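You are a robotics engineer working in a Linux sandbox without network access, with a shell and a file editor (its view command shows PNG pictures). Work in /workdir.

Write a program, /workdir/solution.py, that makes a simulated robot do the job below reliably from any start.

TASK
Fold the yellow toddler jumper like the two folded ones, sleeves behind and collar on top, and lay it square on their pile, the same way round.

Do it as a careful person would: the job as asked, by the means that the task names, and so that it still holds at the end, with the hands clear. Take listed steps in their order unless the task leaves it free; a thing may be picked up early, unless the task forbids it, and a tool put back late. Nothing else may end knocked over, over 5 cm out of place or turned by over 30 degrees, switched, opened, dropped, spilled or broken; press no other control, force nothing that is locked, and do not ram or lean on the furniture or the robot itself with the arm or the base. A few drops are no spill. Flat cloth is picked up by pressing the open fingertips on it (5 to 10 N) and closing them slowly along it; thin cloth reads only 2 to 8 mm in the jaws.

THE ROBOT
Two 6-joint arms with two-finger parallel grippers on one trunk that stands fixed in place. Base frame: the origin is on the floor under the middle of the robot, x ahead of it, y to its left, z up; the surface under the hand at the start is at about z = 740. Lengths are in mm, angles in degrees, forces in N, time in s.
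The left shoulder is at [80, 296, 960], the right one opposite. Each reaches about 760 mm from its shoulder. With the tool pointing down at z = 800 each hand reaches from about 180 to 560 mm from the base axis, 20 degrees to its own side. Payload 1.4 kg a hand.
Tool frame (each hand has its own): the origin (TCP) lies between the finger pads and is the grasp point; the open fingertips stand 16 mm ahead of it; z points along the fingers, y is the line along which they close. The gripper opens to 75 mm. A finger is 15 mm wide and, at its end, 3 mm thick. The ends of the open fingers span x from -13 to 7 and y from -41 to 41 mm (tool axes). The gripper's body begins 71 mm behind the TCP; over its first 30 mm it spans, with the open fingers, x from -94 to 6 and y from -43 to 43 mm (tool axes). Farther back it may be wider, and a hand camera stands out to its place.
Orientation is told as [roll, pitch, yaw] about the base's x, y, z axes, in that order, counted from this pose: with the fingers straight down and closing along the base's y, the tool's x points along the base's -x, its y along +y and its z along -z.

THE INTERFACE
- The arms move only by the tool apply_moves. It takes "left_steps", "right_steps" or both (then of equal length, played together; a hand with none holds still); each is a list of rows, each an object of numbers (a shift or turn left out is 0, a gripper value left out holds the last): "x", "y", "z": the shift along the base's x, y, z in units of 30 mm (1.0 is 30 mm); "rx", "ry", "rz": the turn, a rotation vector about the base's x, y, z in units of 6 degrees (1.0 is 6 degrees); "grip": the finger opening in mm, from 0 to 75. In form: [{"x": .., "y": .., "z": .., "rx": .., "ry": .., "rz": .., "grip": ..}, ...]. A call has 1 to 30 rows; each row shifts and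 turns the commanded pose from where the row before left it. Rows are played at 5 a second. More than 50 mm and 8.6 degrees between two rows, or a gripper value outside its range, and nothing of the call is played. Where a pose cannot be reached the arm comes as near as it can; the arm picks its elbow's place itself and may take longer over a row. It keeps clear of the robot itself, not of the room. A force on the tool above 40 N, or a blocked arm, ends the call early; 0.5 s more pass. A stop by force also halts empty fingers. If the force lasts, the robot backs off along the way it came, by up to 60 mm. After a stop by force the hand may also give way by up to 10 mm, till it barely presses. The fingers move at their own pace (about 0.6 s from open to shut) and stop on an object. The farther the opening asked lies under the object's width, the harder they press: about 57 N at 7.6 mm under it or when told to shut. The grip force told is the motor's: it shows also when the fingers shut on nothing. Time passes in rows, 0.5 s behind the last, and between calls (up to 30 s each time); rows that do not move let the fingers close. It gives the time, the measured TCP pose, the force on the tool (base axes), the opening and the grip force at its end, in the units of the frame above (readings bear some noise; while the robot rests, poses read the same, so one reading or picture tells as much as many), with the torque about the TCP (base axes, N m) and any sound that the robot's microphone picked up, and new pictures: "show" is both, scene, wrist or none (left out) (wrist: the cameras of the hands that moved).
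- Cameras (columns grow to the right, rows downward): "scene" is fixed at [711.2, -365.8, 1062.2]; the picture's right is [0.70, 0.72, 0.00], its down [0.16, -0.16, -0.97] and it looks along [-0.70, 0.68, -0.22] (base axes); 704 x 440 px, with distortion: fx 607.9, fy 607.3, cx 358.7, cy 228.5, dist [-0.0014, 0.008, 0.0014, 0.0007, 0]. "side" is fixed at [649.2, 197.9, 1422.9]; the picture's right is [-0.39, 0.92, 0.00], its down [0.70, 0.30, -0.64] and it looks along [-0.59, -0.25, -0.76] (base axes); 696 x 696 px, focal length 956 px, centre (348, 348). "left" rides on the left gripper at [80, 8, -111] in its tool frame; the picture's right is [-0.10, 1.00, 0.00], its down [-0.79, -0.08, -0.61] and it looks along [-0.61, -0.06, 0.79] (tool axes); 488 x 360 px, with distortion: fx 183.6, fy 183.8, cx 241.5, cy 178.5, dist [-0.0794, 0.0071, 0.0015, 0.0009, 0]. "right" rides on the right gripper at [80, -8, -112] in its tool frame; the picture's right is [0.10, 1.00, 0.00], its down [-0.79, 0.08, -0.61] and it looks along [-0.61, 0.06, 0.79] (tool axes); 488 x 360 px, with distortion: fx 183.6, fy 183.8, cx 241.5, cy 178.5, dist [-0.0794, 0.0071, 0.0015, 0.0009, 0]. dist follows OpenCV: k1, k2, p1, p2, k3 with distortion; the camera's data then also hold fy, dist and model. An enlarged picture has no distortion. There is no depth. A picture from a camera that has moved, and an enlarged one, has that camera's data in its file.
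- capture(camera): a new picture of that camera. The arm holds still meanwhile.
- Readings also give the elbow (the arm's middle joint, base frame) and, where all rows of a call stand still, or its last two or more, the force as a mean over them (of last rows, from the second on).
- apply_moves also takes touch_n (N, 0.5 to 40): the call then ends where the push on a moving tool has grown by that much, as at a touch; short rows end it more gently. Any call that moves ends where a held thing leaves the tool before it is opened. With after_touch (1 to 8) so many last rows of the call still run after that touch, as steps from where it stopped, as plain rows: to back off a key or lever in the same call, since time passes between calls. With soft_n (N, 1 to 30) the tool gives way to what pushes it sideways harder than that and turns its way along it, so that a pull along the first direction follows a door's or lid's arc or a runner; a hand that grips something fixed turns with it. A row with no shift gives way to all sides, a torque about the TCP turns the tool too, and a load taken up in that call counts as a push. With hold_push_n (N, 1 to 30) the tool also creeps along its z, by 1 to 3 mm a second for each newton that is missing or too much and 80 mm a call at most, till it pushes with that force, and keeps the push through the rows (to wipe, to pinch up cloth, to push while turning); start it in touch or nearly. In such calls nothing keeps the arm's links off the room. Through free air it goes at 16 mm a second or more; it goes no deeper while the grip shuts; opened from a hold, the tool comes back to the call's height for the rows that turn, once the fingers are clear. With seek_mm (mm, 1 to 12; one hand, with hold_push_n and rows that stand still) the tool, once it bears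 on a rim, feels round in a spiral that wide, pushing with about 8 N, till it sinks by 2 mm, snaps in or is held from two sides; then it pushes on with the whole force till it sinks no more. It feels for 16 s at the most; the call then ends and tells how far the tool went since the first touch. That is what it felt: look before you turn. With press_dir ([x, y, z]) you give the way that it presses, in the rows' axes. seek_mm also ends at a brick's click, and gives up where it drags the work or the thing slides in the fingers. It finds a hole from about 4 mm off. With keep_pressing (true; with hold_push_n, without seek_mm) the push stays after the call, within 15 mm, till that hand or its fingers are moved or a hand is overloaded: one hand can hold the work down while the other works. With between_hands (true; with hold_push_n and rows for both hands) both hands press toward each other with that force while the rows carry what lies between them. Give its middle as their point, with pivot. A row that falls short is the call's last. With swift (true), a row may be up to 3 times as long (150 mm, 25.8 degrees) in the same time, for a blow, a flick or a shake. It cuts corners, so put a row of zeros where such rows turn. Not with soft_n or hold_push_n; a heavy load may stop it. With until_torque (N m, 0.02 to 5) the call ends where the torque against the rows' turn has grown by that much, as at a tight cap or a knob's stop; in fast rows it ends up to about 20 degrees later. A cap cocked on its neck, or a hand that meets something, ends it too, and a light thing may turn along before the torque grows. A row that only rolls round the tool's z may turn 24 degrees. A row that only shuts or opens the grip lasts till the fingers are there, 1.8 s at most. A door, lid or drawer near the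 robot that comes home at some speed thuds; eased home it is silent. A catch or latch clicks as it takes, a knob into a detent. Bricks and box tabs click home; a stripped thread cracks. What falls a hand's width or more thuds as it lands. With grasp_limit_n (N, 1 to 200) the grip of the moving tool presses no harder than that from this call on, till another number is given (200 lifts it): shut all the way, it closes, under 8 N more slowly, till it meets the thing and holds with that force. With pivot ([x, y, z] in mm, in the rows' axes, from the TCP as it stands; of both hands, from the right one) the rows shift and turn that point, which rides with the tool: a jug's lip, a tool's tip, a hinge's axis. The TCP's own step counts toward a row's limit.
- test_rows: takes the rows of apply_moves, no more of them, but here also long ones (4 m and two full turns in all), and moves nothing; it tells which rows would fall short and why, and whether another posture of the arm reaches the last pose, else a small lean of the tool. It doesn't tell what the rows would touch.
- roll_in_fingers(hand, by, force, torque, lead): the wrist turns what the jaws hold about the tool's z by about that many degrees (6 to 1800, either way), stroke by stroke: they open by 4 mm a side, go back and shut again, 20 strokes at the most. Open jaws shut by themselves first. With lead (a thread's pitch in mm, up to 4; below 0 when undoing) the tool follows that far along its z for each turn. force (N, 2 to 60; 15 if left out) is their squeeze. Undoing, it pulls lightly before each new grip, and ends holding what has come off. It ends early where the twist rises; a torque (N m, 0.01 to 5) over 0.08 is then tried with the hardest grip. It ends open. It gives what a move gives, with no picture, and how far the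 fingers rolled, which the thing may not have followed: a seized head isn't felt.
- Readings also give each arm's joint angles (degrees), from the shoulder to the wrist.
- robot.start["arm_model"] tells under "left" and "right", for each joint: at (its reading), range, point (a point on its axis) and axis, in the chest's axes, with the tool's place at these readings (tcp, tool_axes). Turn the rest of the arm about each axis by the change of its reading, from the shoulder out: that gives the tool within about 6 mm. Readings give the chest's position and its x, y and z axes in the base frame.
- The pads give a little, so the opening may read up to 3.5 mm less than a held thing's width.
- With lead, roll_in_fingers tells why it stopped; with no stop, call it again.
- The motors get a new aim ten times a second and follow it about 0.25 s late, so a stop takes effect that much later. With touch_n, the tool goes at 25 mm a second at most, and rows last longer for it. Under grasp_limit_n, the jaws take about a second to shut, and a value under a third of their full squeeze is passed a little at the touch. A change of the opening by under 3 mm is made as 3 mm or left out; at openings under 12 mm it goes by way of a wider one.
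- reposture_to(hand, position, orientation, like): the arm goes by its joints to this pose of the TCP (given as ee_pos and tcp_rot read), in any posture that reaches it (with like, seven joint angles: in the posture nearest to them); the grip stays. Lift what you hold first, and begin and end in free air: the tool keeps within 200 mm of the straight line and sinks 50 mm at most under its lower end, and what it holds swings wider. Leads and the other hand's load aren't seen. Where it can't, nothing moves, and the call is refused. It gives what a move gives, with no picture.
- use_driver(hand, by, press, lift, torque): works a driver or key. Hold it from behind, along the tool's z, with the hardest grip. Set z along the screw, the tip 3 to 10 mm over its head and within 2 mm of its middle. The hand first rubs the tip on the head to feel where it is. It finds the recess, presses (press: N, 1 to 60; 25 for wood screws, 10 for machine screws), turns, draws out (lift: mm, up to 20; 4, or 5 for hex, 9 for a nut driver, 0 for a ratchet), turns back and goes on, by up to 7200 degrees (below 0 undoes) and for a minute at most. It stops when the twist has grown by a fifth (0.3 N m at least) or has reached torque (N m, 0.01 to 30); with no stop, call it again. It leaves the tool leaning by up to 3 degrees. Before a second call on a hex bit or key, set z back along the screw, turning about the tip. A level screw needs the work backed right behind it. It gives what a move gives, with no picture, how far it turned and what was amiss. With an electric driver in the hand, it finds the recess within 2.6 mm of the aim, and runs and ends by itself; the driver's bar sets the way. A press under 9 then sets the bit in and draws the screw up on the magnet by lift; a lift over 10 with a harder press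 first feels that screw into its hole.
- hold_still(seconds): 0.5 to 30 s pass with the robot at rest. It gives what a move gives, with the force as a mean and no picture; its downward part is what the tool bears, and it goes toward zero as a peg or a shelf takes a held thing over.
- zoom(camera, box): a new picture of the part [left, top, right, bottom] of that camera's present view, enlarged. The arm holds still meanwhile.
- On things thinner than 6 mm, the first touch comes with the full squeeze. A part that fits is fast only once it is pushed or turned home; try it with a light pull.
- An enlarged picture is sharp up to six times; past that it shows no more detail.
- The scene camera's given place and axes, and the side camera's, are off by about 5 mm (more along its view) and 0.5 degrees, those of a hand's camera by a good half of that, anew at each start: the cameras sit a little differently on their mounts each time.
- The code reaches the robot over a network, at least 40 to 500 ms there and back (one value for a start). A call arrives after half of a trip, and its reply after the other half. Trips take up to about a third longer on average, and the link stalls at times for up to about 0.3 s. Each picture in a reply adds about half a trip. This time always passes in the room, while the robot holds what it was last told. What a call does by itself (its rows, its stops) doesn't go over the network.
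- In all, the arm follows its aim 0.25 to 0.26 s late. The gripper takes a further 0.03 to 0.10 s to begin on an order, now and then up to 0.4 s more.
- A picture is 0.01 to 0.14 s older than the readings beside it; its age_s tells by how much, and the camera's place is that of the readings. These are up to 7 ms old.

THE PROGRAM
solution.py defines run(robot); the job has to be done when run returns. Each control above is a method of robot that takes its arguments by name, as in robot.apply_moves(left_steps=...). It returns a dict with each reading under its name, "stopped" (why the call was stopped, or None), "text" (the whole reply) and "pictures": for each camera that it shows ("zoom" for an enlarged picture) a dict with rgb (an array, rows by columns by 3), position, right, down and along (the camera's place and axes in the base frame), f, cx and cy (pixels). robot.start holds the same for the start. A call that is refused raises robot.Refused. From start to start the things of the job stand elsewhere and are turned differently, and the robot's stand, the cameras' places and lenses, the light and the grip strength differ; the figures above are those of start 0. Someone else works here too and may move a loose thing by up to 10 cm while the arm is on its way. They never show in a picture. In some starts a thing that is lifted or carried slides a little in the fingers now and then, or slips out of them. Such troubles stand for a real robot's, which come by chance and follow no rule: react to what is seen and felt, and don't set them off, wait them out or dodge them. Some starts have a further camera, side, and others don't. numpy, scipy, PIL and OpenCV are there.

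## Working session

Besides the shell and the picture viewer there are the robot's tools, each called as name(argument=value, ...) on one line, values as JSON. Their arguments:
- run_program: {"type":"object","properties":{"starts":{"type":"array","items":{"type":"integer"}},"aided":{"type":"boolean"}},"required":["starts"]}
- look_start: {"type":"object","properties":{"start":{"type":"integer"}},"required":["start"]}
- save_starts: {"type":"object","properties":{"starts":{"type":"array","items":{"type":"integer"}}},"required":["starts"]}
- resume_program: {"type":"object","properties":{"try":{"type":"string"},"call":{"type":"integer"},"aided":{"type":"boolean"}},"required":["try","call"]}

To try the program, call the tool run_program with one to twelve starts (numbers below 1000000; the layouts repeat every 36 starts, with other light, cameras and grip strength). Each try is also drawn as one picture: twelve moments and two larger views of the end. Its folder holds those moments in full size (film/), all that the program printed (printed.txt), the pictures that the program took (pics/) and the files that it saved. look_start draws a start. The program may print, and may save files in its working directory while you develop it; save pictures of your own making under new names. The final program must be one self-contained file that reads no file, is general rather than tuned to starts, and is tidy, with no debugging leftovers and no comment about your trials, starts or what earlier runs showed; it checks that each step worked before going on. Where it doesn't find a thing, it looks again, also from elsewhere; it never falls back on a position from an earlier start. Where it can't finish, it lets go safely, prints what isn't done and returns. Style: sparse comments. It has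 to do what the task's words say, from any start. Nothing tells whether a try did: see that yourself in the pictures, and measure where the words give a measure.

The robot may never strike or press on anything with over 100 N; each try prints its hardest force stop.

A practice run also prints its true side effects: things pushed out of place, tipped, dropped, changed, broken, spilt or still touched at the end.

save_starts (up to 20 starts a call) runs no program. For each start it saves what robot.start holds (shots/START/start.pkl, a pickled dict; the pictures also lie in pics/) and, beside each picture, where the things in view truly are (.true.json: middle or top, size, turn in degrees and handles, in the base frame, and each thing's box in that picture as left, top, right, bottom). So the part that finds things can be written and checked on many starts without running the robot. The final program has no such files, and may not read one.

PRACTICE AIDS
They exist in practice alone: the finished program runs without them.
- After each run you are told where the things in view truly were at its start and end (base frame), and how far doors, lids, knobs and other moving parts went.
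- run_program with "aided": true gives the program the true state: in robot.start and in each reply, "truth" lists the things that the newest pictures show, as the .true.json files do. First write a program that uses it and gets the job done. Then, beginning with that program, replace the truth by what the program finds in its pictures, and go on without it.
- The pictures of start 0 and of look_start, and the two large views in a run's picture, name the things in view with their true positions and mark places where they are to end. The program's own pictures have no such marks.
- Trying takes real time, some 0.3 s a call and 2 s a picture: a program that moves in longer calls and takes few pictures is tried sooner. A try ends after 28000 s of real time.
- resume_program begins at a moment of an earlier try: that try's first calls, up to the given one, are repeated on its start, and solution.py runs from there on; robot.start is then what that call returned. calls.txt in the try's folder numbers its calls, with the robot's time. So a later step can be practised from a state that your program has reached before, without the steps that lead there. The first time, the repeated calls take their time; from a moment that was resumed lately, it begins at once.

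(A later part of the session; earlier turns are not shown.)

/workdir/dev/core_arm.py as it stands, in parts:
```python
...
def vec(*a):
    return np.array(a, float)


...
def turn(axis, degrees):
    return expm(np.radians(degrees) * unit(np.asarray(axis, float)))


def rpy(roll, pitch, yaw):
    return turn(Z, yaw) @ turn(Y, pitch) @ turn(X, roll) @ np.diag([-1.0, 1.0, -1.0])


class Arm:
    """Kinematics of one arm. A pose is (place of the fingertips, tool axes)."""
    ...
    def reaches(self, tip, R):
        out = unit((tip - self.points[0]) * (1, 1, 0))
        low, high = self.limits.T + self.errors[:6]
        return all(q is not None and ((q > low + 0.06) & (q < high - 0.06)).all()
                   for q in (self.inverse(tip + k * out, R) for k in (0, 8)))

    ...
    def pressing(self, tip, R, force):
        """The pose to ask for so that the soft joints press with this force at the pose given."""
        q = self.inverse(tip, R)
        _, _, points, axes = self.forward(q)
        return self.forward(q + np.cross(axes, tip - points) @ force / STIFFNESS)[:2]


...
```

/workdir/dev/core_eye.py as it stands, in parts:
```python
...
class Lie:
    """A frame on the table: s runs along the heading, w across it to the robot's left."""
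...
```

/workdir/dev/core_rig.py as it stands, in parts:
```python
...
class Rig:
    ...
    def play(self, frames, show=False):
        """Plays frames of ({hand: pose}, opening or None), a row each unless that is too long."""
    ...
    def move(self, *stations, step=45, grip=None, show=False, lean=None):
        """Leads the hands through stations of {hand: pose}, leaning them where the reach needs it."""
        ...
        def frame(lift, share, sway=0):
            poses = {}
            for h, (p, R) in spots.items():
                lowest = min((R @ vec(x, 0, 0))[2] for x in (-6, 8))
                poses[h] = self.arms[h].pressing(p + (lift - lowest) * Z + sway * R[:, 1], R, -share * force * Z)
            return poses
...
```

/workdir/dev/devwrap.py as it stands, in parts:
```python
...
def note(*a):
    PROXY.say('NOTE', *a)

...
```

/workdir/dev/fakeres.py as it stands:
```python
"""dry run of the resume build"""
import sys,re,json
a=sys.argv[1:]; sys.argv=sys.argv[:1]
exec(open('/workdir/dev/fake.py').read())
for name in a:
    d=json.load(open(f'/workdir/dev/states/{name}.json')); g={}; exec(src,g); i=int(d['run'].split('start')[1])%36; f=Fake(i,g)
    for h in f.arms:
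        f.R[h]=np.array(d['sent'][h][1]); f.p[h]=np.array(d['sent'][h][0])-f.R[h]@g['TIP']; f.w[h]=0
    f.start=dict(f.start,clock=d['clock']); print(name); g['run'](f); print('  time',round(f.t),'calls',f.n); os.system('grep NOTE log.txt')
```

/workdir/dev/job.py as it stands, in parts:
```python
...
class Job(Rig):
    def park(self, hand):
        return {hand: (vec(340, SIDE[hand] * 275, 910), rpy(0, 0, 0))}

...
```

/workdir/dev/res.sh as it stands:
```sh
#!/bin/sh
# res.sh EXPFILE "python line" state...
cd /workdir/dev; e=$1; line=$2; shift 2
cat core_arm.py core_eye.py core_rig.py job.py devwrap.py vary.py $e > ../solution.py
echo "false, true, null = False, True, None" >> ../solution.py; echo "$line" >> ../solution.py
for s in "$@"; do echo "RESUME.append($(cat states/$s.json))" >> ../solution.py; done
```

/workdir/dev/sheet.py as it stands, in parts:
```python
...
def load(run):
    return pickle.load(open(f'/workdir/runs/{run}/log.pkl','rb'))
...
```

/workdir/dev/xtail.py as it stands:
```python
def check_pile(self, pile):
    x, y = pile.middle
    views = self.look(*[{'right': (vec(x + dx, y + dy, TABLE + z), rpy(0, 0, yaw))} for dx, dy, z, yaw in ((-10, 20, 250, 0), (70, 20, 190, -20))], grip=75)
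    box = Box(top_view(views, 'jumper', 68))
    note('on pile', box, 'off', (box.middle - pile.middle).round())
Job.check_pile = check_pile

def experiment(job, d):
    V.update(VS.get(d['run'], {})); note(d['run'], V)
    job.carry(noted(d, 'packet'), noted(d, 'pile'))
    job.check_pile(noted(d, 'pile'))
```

View /workdir/v/a.png

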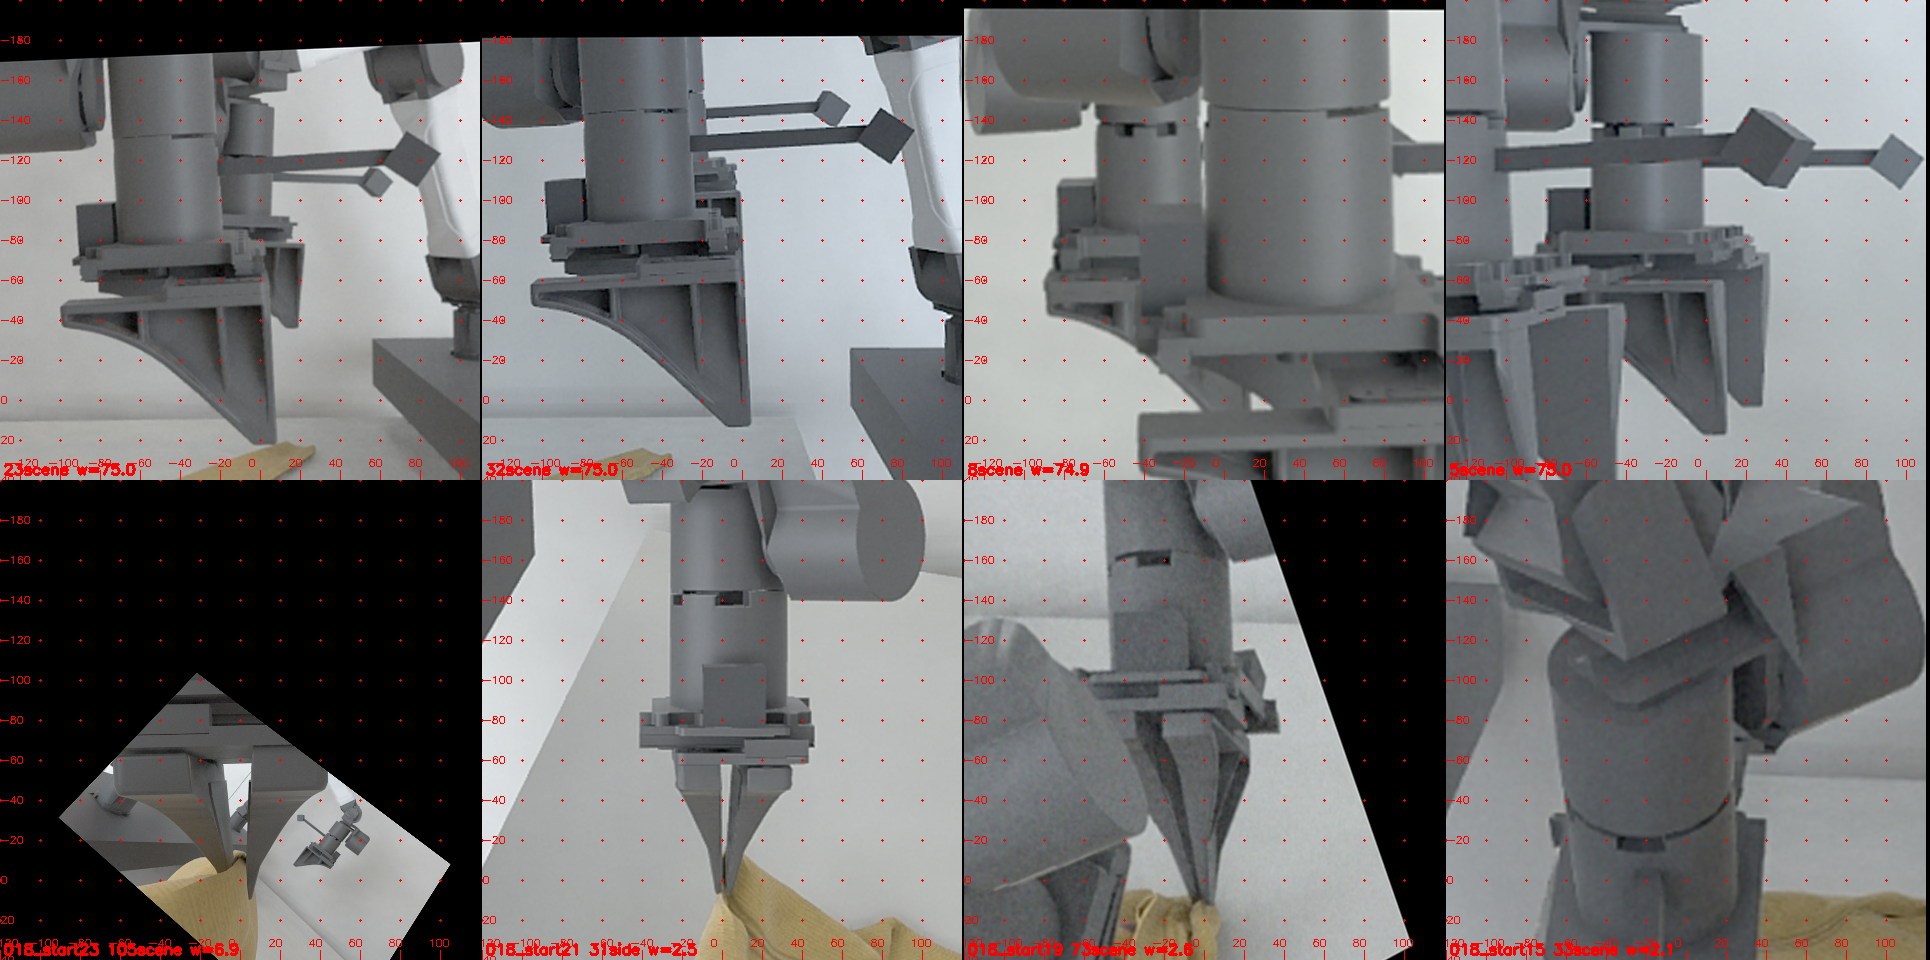

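```bash
cd /workdir/dev
cat > t12.py <<'E'
import pickle
exec(open('core_arm.py').read())
st=pickle.load(open('/workdir/shots/0/start.pkl','rb'))
arm=Arm(st['arm_model']['right'],np.array(st['chest position']))
def R_of(skew,tilt,cam=-90): return turn(Y,-tilt)@turn(X,skew)@rpy(0,0,cam)
for p in [(430,52,745),(465,52,745),(465,65,745),(500,52,870),(500,52,955),(480,-100,955),(390,-402,990),(490,-402,990),(390,-552,990),(490,-552,990),(440,-552,920),(245,-402,800),(245,-552,800),(345,-402,800),(345,-552,800),(215,-402,900),(215,-552,900)]:
    out=[]
    for skew in (20,25,30):
        ok=[s for s in range(-20,76,5) if arm.reaches(vec(*p),R_of(skew,s))]
        out.append(f'skew {skew}: tilt {ok[0]}..{ok[-1]}' if ok else f'{skew}:-')
    print(p,out)
E
python3 t12.py
cat > x4.py <<'E'

SHOT_TAGS = ('carry',)
V = dict(tilt=8, bite=35, opening=56, force=5, skew=29, w=52, touch=165, hang=40, end=30, held=33, drop=14)
VS = {}
def carry(self, packet, pile):
    arm, tilt, bite, skew, wide = self.arms['right'], V['tilt'], V['bite'], V['skew'], V['opening']

    def at(frame, s, height, tilt, opening=0):
        """The far finger's tip at (s, height)."""
        R = turn(Z, frame.yaw) @ turn(Y, -tilt) @ turn(X, skew) @ rpy(0, 0, -90)
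        return frame.at(s, V['w'], height) - opening / 2 * R[:, 1] * np.sign(R[0, 1]), R
    right = lambda *a: {'right': at(*a)}
    f = packet.frame
    self.move({**self.park('left'), **right(f, bite, 120, tilt + 15, wide)}, grip=wide, lean=-Y)
    self.move(right(f, bite, 55, tilt, wide), lean=-Y, show=True)
    press = lambda z, share, w: ({'right': arm.pressing(*at(f, bite, z, tilt, w), -share * V['force'] * Z)}, w)
    self.play([press(z, k, wide) for z, k in ((42, 0), (32, 0), (23, 0.1), (16, 0.3), (13, 0.6), (12, 1), (12, 1))], show=True)
    self.play([press(12, 1, w) for w in np.linspace(wide, 30, 5)[1:]], show=True)
    with suppress(Dropped):
        self.play([press(12, 1, w) for w in (24, 18, 13, 0, 0, 0)], show=True)
    note('clamp', self.state['right_grip_width'])
    hang, held, end, s = V['hang'], V['held'], V['end'], V['touch']
    self.move(right(f, bite + 5, 45, 20), right(f, bite + 40, 120, 35), right(f, bite + 50, 235, hang), step=25, lean=-Y, show=True)
    g = Lie(*Lie(*pile.middle, pile.yaw).at(-packet.length / 2, 0)[:2], pile.yaw)
    self.move(right(g, s + 5, 235, hang), step=30, lean=-Y, show=True)
    self.move(right(g, s, 205, hang), right(g, s - 15, 180, hang), right(g, (s + held) / 2 - 5, 128, hang), step=15, lean=-Y, show=True)
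    self.move(right(g, held + 15, 88, end), right(g, held, 51 + V['drop'], end), step=15, show=True)
    self.play([(right(g, held, 51 + V['drop'] + w * np.sin(np.radians(end)), end, w), w) for w in (18, 30, 45, 60)], show=True)
    self.move(right(g, held, 130, end, 60), step=15)
    self.move(right(g, held, 190, end, 60), lean=-Y)
Job.carry = carry
E
cat xtail.py >> x4.py
./res.sh x4.py "" 018_start21_86 018_start22_86; python3 fakeres.py 018_start21_86 018_start22_86
```

```text
(430, 52, 745) ['skew 20: tilt 60..70', 'skew 25: tilt 55..70', 'skew 30: tilt 55..65']
(465, 52, 745) ['skew 20: tilt 55..75', 'skew 25: tilt 50..70', 'skew 30: tilt 50..70']
(465, 65, 745) ['skew 20: tilt 55..75', 'skew 25: tilt 55..75', 'skew 30: tilt 50..70']
(500, 52, 870) ['skew 20: tilt 50..75', 'skew 25: tilt 45..75', 'skew 30: tilt 45..75']
(500, 52, 955) ['skew 20: tilt 50..75', 'skew 25: tilt 45..75', 'skew 30: tilt 45..75']
(480, -100, 955) ['skew 20: tilt -5..75', 'skew 25: tilt -5..75', 'skew 30: tilt -5..75']
(390, -402, 990) ['skew 20: tilt 10..75', 'skew 25: tilt 15..75', 'skew 30: tilt 20..75']
(490, -402, 990) ['skew 20: tilt 20..75', 'skew 25: tilt 20..75', 'skew 30: tilt 25..75']
(390, -552, 990) ['skew 20: tilt 35..75', 'skew 25: tilt 40..75', 'skew 30: tilt 55..75']
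(490, -552, 990) ['skew 20: tilt 40..75', 'skew 25: tilt 45..75', 'skew 30: tilt 55..75']
(440, -552, 920) ['skew 20: tilt 25..75', 'skew 25: tilt 30..75', 'skew 30: tilt 40..75']
(245, -402, 800) ['skew 20: tilt -20..75', 'skew 25: tilt -20..75', 'skew 30: tilt -20..75']
(245, -552, 800) ['skew 20: tilt -20..75', 'skew 25: tilt -15..75', 'skew 30: tilt -10..65']
(345, -402, 800) ['skew 20: tilt -20..75', 'skew 25: tilt -20..75', 'skew 30: tilt -20..75']
(345, -552, 800) ['skew 20: tilt -5..75', 'skew 25: tilt 0..75', 'skew 30: tilt 5..75']
(215, -402, 900) ['skew 20: tilt -20..75', 'skew 25: tilt -20..75', 'skew 30: tilt -15..75']
(215, -552, 900) ['skew 20: tilt 0..65', 'skew 25: tilt 10..55', '30:-']
NOTE 018_start21 {'tilt': 8, 'bite': 35, 'opening': 56, 'force': 5, 'skew': 29, 'w': 52, 'touch': 165, 'hang': 40, 'end': 30, 'held': 33, 'drop': 14}
NOTE clamp 4
NOTE on pile middle [ 485. -485.] yaw 16.9 size 280 x 626 out 111 off [ 84. -36.]
NOTE 018_start22 {'tilt': 8, 'bite': 35, 'opening': 56, 'force': 5, 'skew': 29, 'w': 52, 'touch': 165, 'hang': 40, 'end': 30, 'held': 33, 'drop': 14}
NOTE clamp 4
NOTE on pile middle [ 422. -534.] yaw 11.6 size 287 x 567 out 108 off [70. 15.]
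018_start21_86
  unreachable ['carry'] right [430.  39. 794.]
  unreachable ['carry'] right [432.  39. 793.]
  unreachable ['carry'] right [434.  38. 793.]
  unreachable ['carry'] right [436.  38. 792.]
  unreachable ['carry'] right [438.  38. 791.]
  unreachable ['carry'] right [440.  38. 790.]
  unreachable ['carry'] right [440.  38. 780.]
  unreachable ['carry'] right [438.  36. 768.]
  unreachable ['carry'] right [435.  33. 755.]
  unreachable ['carry'] right [429.  28. 743.]
  unreachable ['carry'] right [422.  20. 731.]
  unreachable ['carry'] right [422.  20. 731.]
  unreachable ['carry'] right [426.  20. 732.]
  unreachable ['carry'] right [429.  20. 732.]
  unreachable ['carry'] right [432.  20. 732.]
  unreachable ['carry'] right [435.  20. 733.]
  unreachable ['carry'] right [438.  20. 733.]
  unreachable ['carry'] right [441.  20. 733.]
  unreachable ['carry'] right [443.  20. 733.]
  unreachable ['carry'] right [450.  20. 734.]
  unreachable ['carry'] right [450.  20. 734.]
  unreachable ['carry'] right [450.  20. 734.]
  unreachable ['carry'] right [449.  21. 736.]
  unreachable ['carry'] right [449.  21. 738.]
  unreachable ['carry'] right [448.  22. 740.]
  unreachable ['carry'] right [447.  23. 742.]
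  unreachable ['carry'] right [447.  24. 744.]
  time 35 calls 14
018_start22_86
  unreachable ['carry'] right [421.  44. 796.]
  unreachable ['carry'] right [422.  44. 795.]
  unreachable ['carry'] right [424.  44. 794.]
  unreachable ['carry'] right [425.  44. 793.]
  unreachable ['carry'] right [427.  44. 792.]
  unreachable ['carry'] right [427.  44. 782.]
  unreachable ['carry'] right [425.  42. 770.]
  unreachable ['carry'] right [422.  38. 757.]
  unreachable ['carry'] right [417.  33. 746.]
  unreachable ['carry'] right [410.  25. 734.]
  unreachable ['carry'] right [410.  25. 734.]
  unreachable ['carry'] right [413.  25. 734.]
  unreachable ['carry'] right [417.  25. 735.]
  unreachable ['carry'] right [420.  25. 735.]
  unreachable ['carry'] right [423.  25. 735.]
  unreachable ['carry'] right [426.  25. 735.]
  unreachable ['carry'] right [429.  25. 736.]
  unreachable ['carry'] right [431.  25. 736.]
  unreachable ['carry'] right [438.  25. 736.]
  unreachable ['carry'] right [438.  25. 736.]
  unreachable ['carry'] right [438.  25. 736.]
  unreachable ['carry'] right [437.  26. 739.]
  unreachable ['carry'] right [437.  27. 741.]
  unreachable ['carry'] right [436.  28. 744.]
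  unreachable ['carry'] right [436.  29. 746.]
  time 35 calls 14
```

```bash
cd /workdir/dev; ls; cat build.sh; cat core_arm.py
```

```text
build.sh
cal3.pkl
cal4.py
cal5.py
cal6.pkl
cal6.py
cal7.py
calib2.py
calib3.py
calib_an.py
clear.py
core_arm.py
core_eye.py
core_eye_012.py
core_rig.py
design.py
devproxy.py
devwrap.py
dry.py
e1.py
e2.py
e3.py
e4.py
e5.py
e6.py
e7.py
ecommon.py
fake.py
fakeres.py
job.py
job_012.py
job_014.py
job_016.py
job_017.py
kin.py
lib0.py
lib1.py
look.py
old_core_rig.py
pv.py
res.sh
sheet.py
sol_018.py
state.py
states
t1.py
t10.py
t11.py
t12.py
t13.py
t2.py
t3.py
t4.py
t5.py
t6.py
t7.py
t8.py
t9.py
tops.py
tv.py
vary.py
views.pkl
views6.pkl
vis.py
x1.py
x2.py
x3.py
x4.py
xtail.py
#!/bin/sh
cd /workdir/dev; cat core_arm.py core_eye.py core_rig.py job.py devwrap.py vary.py > ../solution.py
from contextlib import suppress

import numpy as np
import cv2
from scipy import ndimage
from scipy.optimize import least_squares
from scipy.spatial import cKDTree
from scipy.spatial.transform import Rotation

SIDE = {'left': 1, 'right': -1}
X, Y, Z = np.eye(3)
TIP = np.array([-3.0, 0.0, 16.0])                      # middle of the fingertips, tool frame
STIFFNESS = np.array([80, 80, 80, 10, 10, 10]) * 1e3   # joints, N mm per radian


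def vec(*a):
    return np.array(a, float)


def unit(v):
    return v / np.linalg.norm(v)


def expm(v):
    return cv2.Rodrigues(np.asarray(v, float))[0]


def logm(R):
    return Rotation.from_matrix(R).as_rotvec()


def turn(axis, degrees):
    return expm(np.radians(degrees) * unit(np.asarray(axis, float)))


def rpy(roll, pitch, yaw):
    return turn(Z, yaw) @ turn(Y, pitch) @ turn(X, roll) @ np.diag([-1.0, 1.0, -1.0])


class Arm:
    """Kinematics of one arm. A pose is (place of the fingertips, tool axes)."""
    JOINTS = [0, 1, 3, 4, 5, 6]

    def __init__(self, model, chest):
        pick = lambda key: np.array(model[key], float)[self.JOINTS]
        self.q0, self.limits = np.radians(pick('at')), np.radians(pick('range'))
        self.points = pick('point') + chest
        self.axes = np.array([unit(a) for a in pick('axis')])
        u, _, v = np.linalg.svd(np.array(model['tool_axes']).T)
        self.R0 = u @ v
        self.tip0 = np.array(model['tcp']) + chest + self.R0 @ TIP
        base, shoulder, elbow, bend, swing, roll = self.points
        wrist = roll + self.axes[5] * ((swing - roll) @ self.axes[5])
        self.wrist = self.R0.T @ (wrist - self.tip0)
        self.shoulder = complex(np.hypot(*(shoulder - base)[:2]), (shoulder - base)[2])
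        self.links = np.linalg.norm([elbow - shoulder, bend - elbow, wrist - bend], axis=1)
        self.errors = np.zeros(12)    # of the joints, of the camera's place and of its axes
        self.angles0 = self.angles(self.tip0, self.R0)
        self.signs = np.sign(self.angles(*self.forward(self.q0 + 0.01)[:2]) - self.angles0)

    def forward(self, q):
        """Pose at these joint angles, with each joint's place and axis."""
        R, t, points, axes = np.eye(3), np.zeros(3), [], []
        for p, a, dq in zip(self.points, self.axes, q - self.q0):
            points.append(R @ p + t)
            axes.append(R @ a)
            E = expm(a * dq)
            R, t = R @ E, R @ (p - E @ p) + t
        return R @ self.tip0 + t, R @ self.R0, np.array(points), np.array(axes)

    def angles(self, tip, R):
        d = tip + R @ self.wrist - self.points[0]
        out = unit(vec(d[0], d[1], 0))
        rise = np.arctan2(R[2, 2], R[:, 2] @ out)
        a, b, c = self.links
        span = complex(d @ out, d[2]) - c * np.exp(1j * rise) - self.shoulder
        cos = (abs(span) ** 2 - a * a - b * b) / (2 * a * b)
        if abs(cos) > 1:
            return None
        elbow = np.arccos(cos)
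        upper = np.angle(span) + np.arctan2(b * np.sin(elbow), a + b * cos)
        normal = np.cos(rise) * Z - np.sin(rise) * out
        return vec(np.arctan2(d[1], d[0]), upper, elbow, upper - elbow - rise,
                   np.arcsin(R[:, 2] @ vec(-out[1], out[0], 0)), np.arctan2(R[:, 1] @ normal, -R[:, 0] @ normal))

    def inverse(self, tip, R):
        """Joint angles for a pose, or None if it lies too far off."""
        angles = self.angles(tip, R)
        return None if angles is None else self.q0 + self.signs * (angles - self.angles0)

    def reaches(self, tip, R):
        out = unit((tip - self.points[0]) * (1, 1, 0))
        low, high = self.limits.T + self.errors[:6]
        return all(q is not None and ((q > low + 0.06) & (q < high - 0.06)).all()
                   for q in (self.inverse(tip + k * out, R) for k in (0, 8)))

    def leaned(self, tip, R, axis=None):
        """The tool axes nearest to R, leaning away from the arm's base, that reach the tip."""
        if axis is None:
            axis = np.cross((tip - self.points[0]) * (1, 1, 0), Z)
        for degrees in range(80):
            lean = turn(axis, degrees) @ R
            if self.reaches(tip, lean):
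                return lean
        raise Failed('a place is out of reach')

    def asked(self, tip, R):
        """The pose to ask for so that the hand truly comes to the one given."""
        q = self.inverse(tip, R)
        return (tip, R) if q is None else self.forward(q - self.errors[:6])[:2]

    def pressing(self, tip, R, force):
        """The pose to ask for so that the soft joints press with this force at the pose given."""
        q = self.inverse(tip, R)
        _, _, points, axes = self.forward(q)
        return self.forward(q + np.cross(axes, tip - points) @ force / STIFFNESS)[:2]


class Failed(Exception):
    pass
```

```bash
cd /workdir/dev; cat core_eye.py core_rig.py
```

```text
TABLE = 740.0
CELL = 2.0
GRID = np.stack(np.meshgrid(np.arange(90, 820, CELL), np.arange(-820, 600, CELL), indexing='ij'), -1)
GRIPPER = np.array([(245, 141), (230, 141), (179, 224), (177, 245), (122, 259), (122, 312), (162, 337), (162, 360),
                    (323, 360), (338, 300), (338, 237), (303, 237), (295, 214)])    # in the right hand's picture
# Half the outline of the spread jumper: distance from the collar's top, distance from the middle line.
OUTLINE = np.array([(7, 0), (3, 26), (-5, 49), (8, 64), (21, 98), (40, 146), (50, 168), (65, 194), (87, 225),
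                    (103, 245), (148, 288), (196, 334), (254, 385), (290, 354), (257, 297), (200, 211), (162, 152),
                    (248, 152), (309, 141), (333, 136), (373, 132), (373, 0)], float)
RIM = np.vstack([np.linspace(a, b, int(np.linalg.norm(b - a)), endpoint=False) for a, b in zip(OUTLINE, OUTLINE[1:])])
RIM_OUT = np.gradient(RIM, axis=0)[:, ::-1] * (-1, 1)
RIM_OUT /= np.linalg.norm(RIM_OUT, axis=1)[:, None]
RIM_TREE = cKDTree(RIM)
ERROR_SIZES = np.r_[np.radians([1, 2.5, 3, 4, 3, 3]), [3] * 3, np.radians([0.35] * 3)]
CAMERA_SAG = np.r_[np.zeros(8), -2, 0, np.radians(-0.5), 0]


class Lie:
    """A frame on the table: s runs along the heading, w across it to the robot's left."""

    def __init__(self, x, y, heading):
        self.numbers, self.origin = vec(x, y, heading), vec(x, y)
        c, s = np.cos(np.radians(heading)), np.sin(np.radians(heading))
        self.axes = np.array([(c, s), np.sign(c) * vec(-s, c)])
        self.yaw = (heading + 90) % 180 - 90

    def at(self, s, w, height=0.0):
        return np.r_[self.origin + vec(s, w) @ self.axes, TABLE + height]

    def own(self, points):
        return (points[..., :2] - self.origin) @ self.axes.T

    def beyond(self, points):
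        """How far points lie outside the outline of a jumper spread out in this frame."""
        own = self.own(points)
        own[..., 1] = abs(own[..., 1])
        distance, i = RIM_TREE.query(own)
        across = ((own - RIM[i]) * RIM_OUT[i]).sum(-1)
        return np.where(distance < 3, across, distance * np.sign(across))


class View:
    """A hand camera's picture, sorted into the yellow jumper, the pink pile and the rest."""

    def __init__(self, state, hand, arm, white):
        picture = state['pictures'][hand]
        self.arm, self.place = arm, np.array(picture['position'], float)
        u, _, v = np.linalg.svd(np.c_[picture['right'], picture['down'], picture['along']])
        self.axes = u @ v
        self.lens = np.array([[picture['f'], 0, picture['cx']], [0, picture['fy'], picture['cy']], [0, 0, 1]])
        self.dist = np.array(picture['dist'], float)
        _, self.tool, points, axes = arm.forward(np.radians(state[hand + '_joint angles'])[arm.JOINTS])
        self.shifts, self.turns = np.cross(axes, self.place - points).T, axes.T

        rgb = cv2.GaussianBlur(picture['rgb'].astype(np.float32), (0, 0), 0.9)
        corners = GRIPPER if hand == 'right' else GRIPPER * (-1, 1) + (478, 0)
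        free = cv2.fillPoly(np.ones(rgb.shape[:2], np.uint8), [corners.astype(np.int32)], 0) > 0
        if hand not in white:
            colours = rgb[free]
            blue = colours[:, 2] / (colours.sum(1) + 30)
            white[hand] = np.median(colours[blue >= np.median(blue)], axis=0)
        r, g, b = np.moveaxis(rgb / white[hand], -1, 0)
        warm = 0.6 * r + 0.4 * g
        yellow = (warm - b) / (warm + b + 0.08) > 0.19
        pink = ((r - g) / (r + g + 0.08) > 0.06) & ~ndimage.binary_dilation(yellow, iterations=2)
        self.tints = {'jumper': warm - b, 'pile': r - g}
        self.masks = {'jumper': self.solid(yellow & free), 'pile': self.solid(pink & free)}
        self.known = free & (self.masks['jumper'] | self.masks['pile'] | (warm > 0.42))
        self.clear = ndimage.binary_erosion(free & (self.known | ndimage.binary_dilation(yellow | pink, iterations=3)), iterations=5)

    @staticmethod
    def solid(mask):
        """The mask without specks and without the holes that a print leaves."""
        for value, size in ((True, 150), (False, 2500)):
            labels, _ = ndimage.label(mask == value)
            mask = mask ^ ((labels > 0) & (np.bincount(labels.ravel())[labels] < size))
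        return mask

    def camera(self, errors):
        place = self.place + self.shifts @ errors[:6] + self.tool @ errors[6:9]
        return place, expm(self.turns @ errors[:6] + self.tool @ errors[9:]) @ self.axes

    def edge_rays(self, kind):
        """Rays, in the camera's axes, through the places where the thing's tint has faded by half."""
        mask = self.masks[kind]
        pixels = np.argwhere(mask & ~ndimage.binary_erosion(mask) & self.clear)[::4]
        if not len(pixels):
            return np.zeros((0, 3))
        slope = np.dstack(np.gradient(ndimage.gaussian_filter(mask.astype(float), 2)))[tuple(pixels.T)]
        out = -slope / (np.linalg.norm(slope, axis=1, keepdims=True) + 1e-9)
        across = pixels[:, None] + np.linspace(-3, 5, 17)[:, None] * out[:, None]
        tint = ndimage.map_coordinates(self.tints[kind], across.T, order=1, mode='nearest')
        inner, outer = tint[:2].mean(0), tint[-2:].mean(0)
        share = np.clip((tint - outer) / np.maximum(inner - outer, 1e-3), 0, 1).mean(0)
        pixels = pixels + (8.5 * share - 3.25)[:, None] * out
        flat = cv2.undistortPointsIter(pixels[:, None, ::-1].copy(), self.lens, self.dist, None, None, (3, 30, 1e-6))[:, 0]
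        rays = np.c_[flat, np.ones(len(flat))]
        return rays[(rays @ self.axes[2]) / np.linalg.norm(rays, axis=1) < -0.45]

    def on_plane(self, rays, height, errors):
        place, axes = self.camera(errors)
        rays = rays @ axes.T
        return (place + rays * (TABLE + height - place[2]) / rays[:, 2:])[:, :2]

    def sample(self, image, z):
        """The image as seen on the grid at this height, and how steeply each cell is seen."""
        place, axes = self.camera(self.arm.errors)
        rays = np.dstack([GRID - place[:2], np.full(GRID.shape[:2], z - place[2])])
        local = rays @ axes
        flat = local[..., :2] / np.maximum(local[..., 2:], 1)
        r2 = (flat ** 2).sum(-1, keepdims=True)
        pixels = flat * (1 + self.dist[0] * r2 + self.dist[1] * r2 ** 2) * np.diag(self.lens)[:2] + self.lens[:2, 2]
        seen = cv2.remap(image.astype(np.float32), pixels.astype(np.float32), None, cv2.INTER_LINEAR)
        return seen, (r2[..., 0] < 4) * -rays[..., 2] / np.linalg.norm(rays, axis=-1)


def top_view(views, kind, height):
    """The cells of the grid that the thing covers, each judged mostly by the views from right above it."""
    votes = np.zeros(GRID.shape[:2] + (2,))
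    for view in views:
        seen, steep = view.sample(np.dstack([view.masks[kind], view.known]), TABLE + height)
        votes += seen * (steep > 0.3)[..., None] * steep[..., None] ** 10
    labels, count = ndimage.label(ndimage.binary_opening(votes[..., 0] > 0.5 * votes[..., 1] + 1e-9))
    if not count:
        return labels > 0
    return ndimage.binary_fill_holes(labels == 1 + np.bincount(labels.ravel())[1:].argmax())


def rim_of(mask):
    return GRID[mask & ~ndimage.binary_erosion(mask)]


def softened(misses, scale):
    return np.sign(misses) * np.sqrt(np.log1p((misses / scale) ** 2))


def fit_lie(points, lie, scales=(25, 8, 3)):
    for scale in scales:
        lie = Lie(*least_squares(lambda p: softened(Lie(*p).beyond(points), scale), lie.numbers,
                                 x_scale=(1, 1, 0.3), max_nfev=25).x)
    return lie


def calibrate(views, lie, arms):
    """Finds the arms' and cameras' errors from views of the spread jumper, whose outline is known."""
    rays = [view.edge_rays('jumper') for view in views]
    errors_of = lambda p: dict(zip(arms, p[3:].reshape(len(arms), -1) * ERROR_SIZES + CAMERA_SAG))

    def misses(p):
        errors = errors_of(p)
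        return Lie(*p[:3]).beyond(np.vstack([v.on_plane(r, 4, errors[v.arm]) for v, r in zip(views, rays)]))

    def cost(p, scale):
        tips = [arm.forward(arm.q0 + errors[:6])[0] - arm.tip0 for arm, errors in errors_of(p).items()]
        return np.r_[0.5 * softened(misses(p), scale), p[3:], np.ravel(tips) / 4]

    p = np.r_[lie.numbers, np.zeros(12 * len(arms))]
    for scale in (25, 10, 4, 2):
        p = least_squares(cost, p, args=(scale,), max_nfev=10).x
    for arm, errors in errors_of(p).items():
        arm.errors = errors
    return Lie(*p[:3]), np.median(abs(misses(p)))


def edge_points(views, kind='jumper', height=4):
    return np.vstack([view.on_plane(view.edge_rays(kind), height, view.arm.errors) for view in views])


PINCH = dict(rows=6, shut=4, sway=1.0)


class Stopped(Failed):
    pass


class Dropped(Stopped):
    pass


def between(a, b, k):
    return a[0] + k * (b[0] - a[0]), expm(k * logm(b[1] @ a[1].T)) @ a[1]


def apart(a, b, step, degrees):
    return max(np.linalg.norm(b[0] - a[0]) / step, np.degrees(np.linalg.norm(logm(b[1] @ a[1].T))) / degrees)


def tcp(pose):
    return pose[0] - pose[1] @ TIP, pose[1]


class Rig:
    """Turns fingertip paths into rows and keeps track of what has been commanded."""

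    def __init__(self, robot):
        self.robot, self.state, self.white = robot, robot.start, {}
        chest = np.array(robot.start['chest position'], float)
        self.arms = {h: Arm(robot.start['arm_model'][h], chest) for h in SIDE}
        self.aim, self.sent = {}, {}
        self.resync(SIDE)

    def reading(self, hand):
        R = rpy(*self.state[hand + '_tcp_rot'])
        return np.array(self.state[hand + '_ee_pos'], float) + R @ TIP, R

    def pose(self, hand):
        read = self.reading(hand)
        return between(self.arms[hand].asked(*read), read, 2)

    def resync(self, hands):
        for h in hands:
            self.aim[h], self.sent[h] = self.pose(h), self.reading(h)

    def holds(self, hand):
        return self.state[hand + '_grip_width'] > 0.8

    def play(self, frames, show=False):
        """Plays frames of ({hand: pose}, opening or None), a row each unless that is too long."""
        rows = {h: [] for h in frames[0][0]}
        for poses, grip in frames:
            asked = {h: self.arms[h].asked(*poses[h]) for h in rows}
            count = int(max(apart(tcp(self.sent[h]), tcp(asked[h]), 48, 8.4) for h in rows)) + 1
            for h in rows:
                (p, R), (p1, R1) = tcp(self.sent[h]), tcp(asked[h])
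                step = np.r_[(p1 - p) / 30, np.degrees(logm(R1 @ R.T)) / 6] / count
                row = dict(zip(('x', 'y', 'z', 'rx', 'ry', 'rz'), map(float, step)))
                rows[h] += [row if grip is None else dict(row, grip=float(grip))] * count
                self.aim[h], self.sent[h] = poses[h], asked[h]
        total = len(next(iter(rows.values())))
        for i in range(0, total, 30):
            options = {h + '_steps': r[i:i + 30] for h, r in rows.items()}
            if show and i + 30 >= total:
                options['show'] = 'wrist'
            self.state = self.robot.apply_moves(**options)
            if self.state['stopped'] or 'out of reach' in self.state['text']:
                self.resync(rows)
                why = self.state['stopped'] or 'out of reach'
                raise (Dropped if 'left the tool' in why else Stopped)(why)

    def move(self, *stations, step=45, grip=None, show=False, lean=None):
        """Leads the hands through stations of {hand: pose}, leaning them where the reach needs it."""
        frames, last = [], self.aim
        for poses in stations:
            count = int(max(apart(last[h], poses[h], step, 7.5) for h in poses)) + 1
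            for i in range(1, count + 1):
                frame = {h: between(last[h], poses[h], i / count) for h in poses}
                frames.append(({h: (p, self.arms[h].leaned(p, R, lean)) for h, (p, R) in frame.items()}, grip))
            last = poses
        self.play(frames, show)

    def look(self, *stations, grip=0):
        views = []
        for poses in stations:
            self.move(poses, grip=grip, show=True)
            views += [View(self.state, h, self.arms[h], self.white) for h in poses]
        return views

    def pinch(self, spots, opening=36, force=6):
        """Presses the open fingertips on the cloth at {hand: pose}, closes them slowly and lifts a little."""
        spots = {h: (p, self.arms[h].leaned(p, R, -Y)) for h, (p, R) in spots.items()}

        def frame(lift, share, sway=0):
            poses = {}
            for h, (p, R) in spots.items():
                lowest = min((R @ vec(x, 0, 0))[2] for x in (-6, 8))
                poses[h] = self.arms[h].pressing(p + (lift - lowest) * Z + sway * R[:, 1], R, -share * force * Z)
            return poses
        self.move(raised(spots, 30), grip=opening, lean=-Y)
        self.play([(frame(*a), opening) for a in ((15, 0), (8, 0), (3, 0), (0, 0.25), (0, 0.6), (0, 1))])
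        widths, sway = [*np.linspace(opening, 13, PINCH['rows'])[1:], *[0] * PINCH['shut']], PINCH['sway']
        with suppress(Dropped):
            self.play([(frame(0, 1, sway * (-1) ** i), w) for i, w in enumerate(widths)])
        with suppress(Dropped):
            self.play([(frame(*a), 0) for a in ((0, 0.5), (0, 0), (8, 0), (18, 0))], show=True)
        return all(self.holds(h) for h in spots)

    def let_go(self, hands, opening, away):
        """Opens the fingers and draws back; the y of away counts toward each hand's own side."""
        self.play([({h: self.aim[h] for h in hands}, opening)] * 2)
        self.move({h: (self.aim[h][0] + away * (1, SIDE[h], 1), self.aim[h][1]) for h in hands}, step=30)


def raised(poses, height):
    return {h: (p + height * Z, R) for h, (p, R) in poses.items()}


def pair(frame, s, w, height, pitch=0, yaw=0, tilt=0):
    """Mirrored poses of both hands; yaw takes their cameras outward, tilt takes their bodies away from the robot."""
    return {h: (frame.at(s, g * w, height), turn(Z, frame.yaw) @ turn(Y, tilt) @ rpy(0, pitch, -g * yaw))
            for h, g in SIDE.items()}
```

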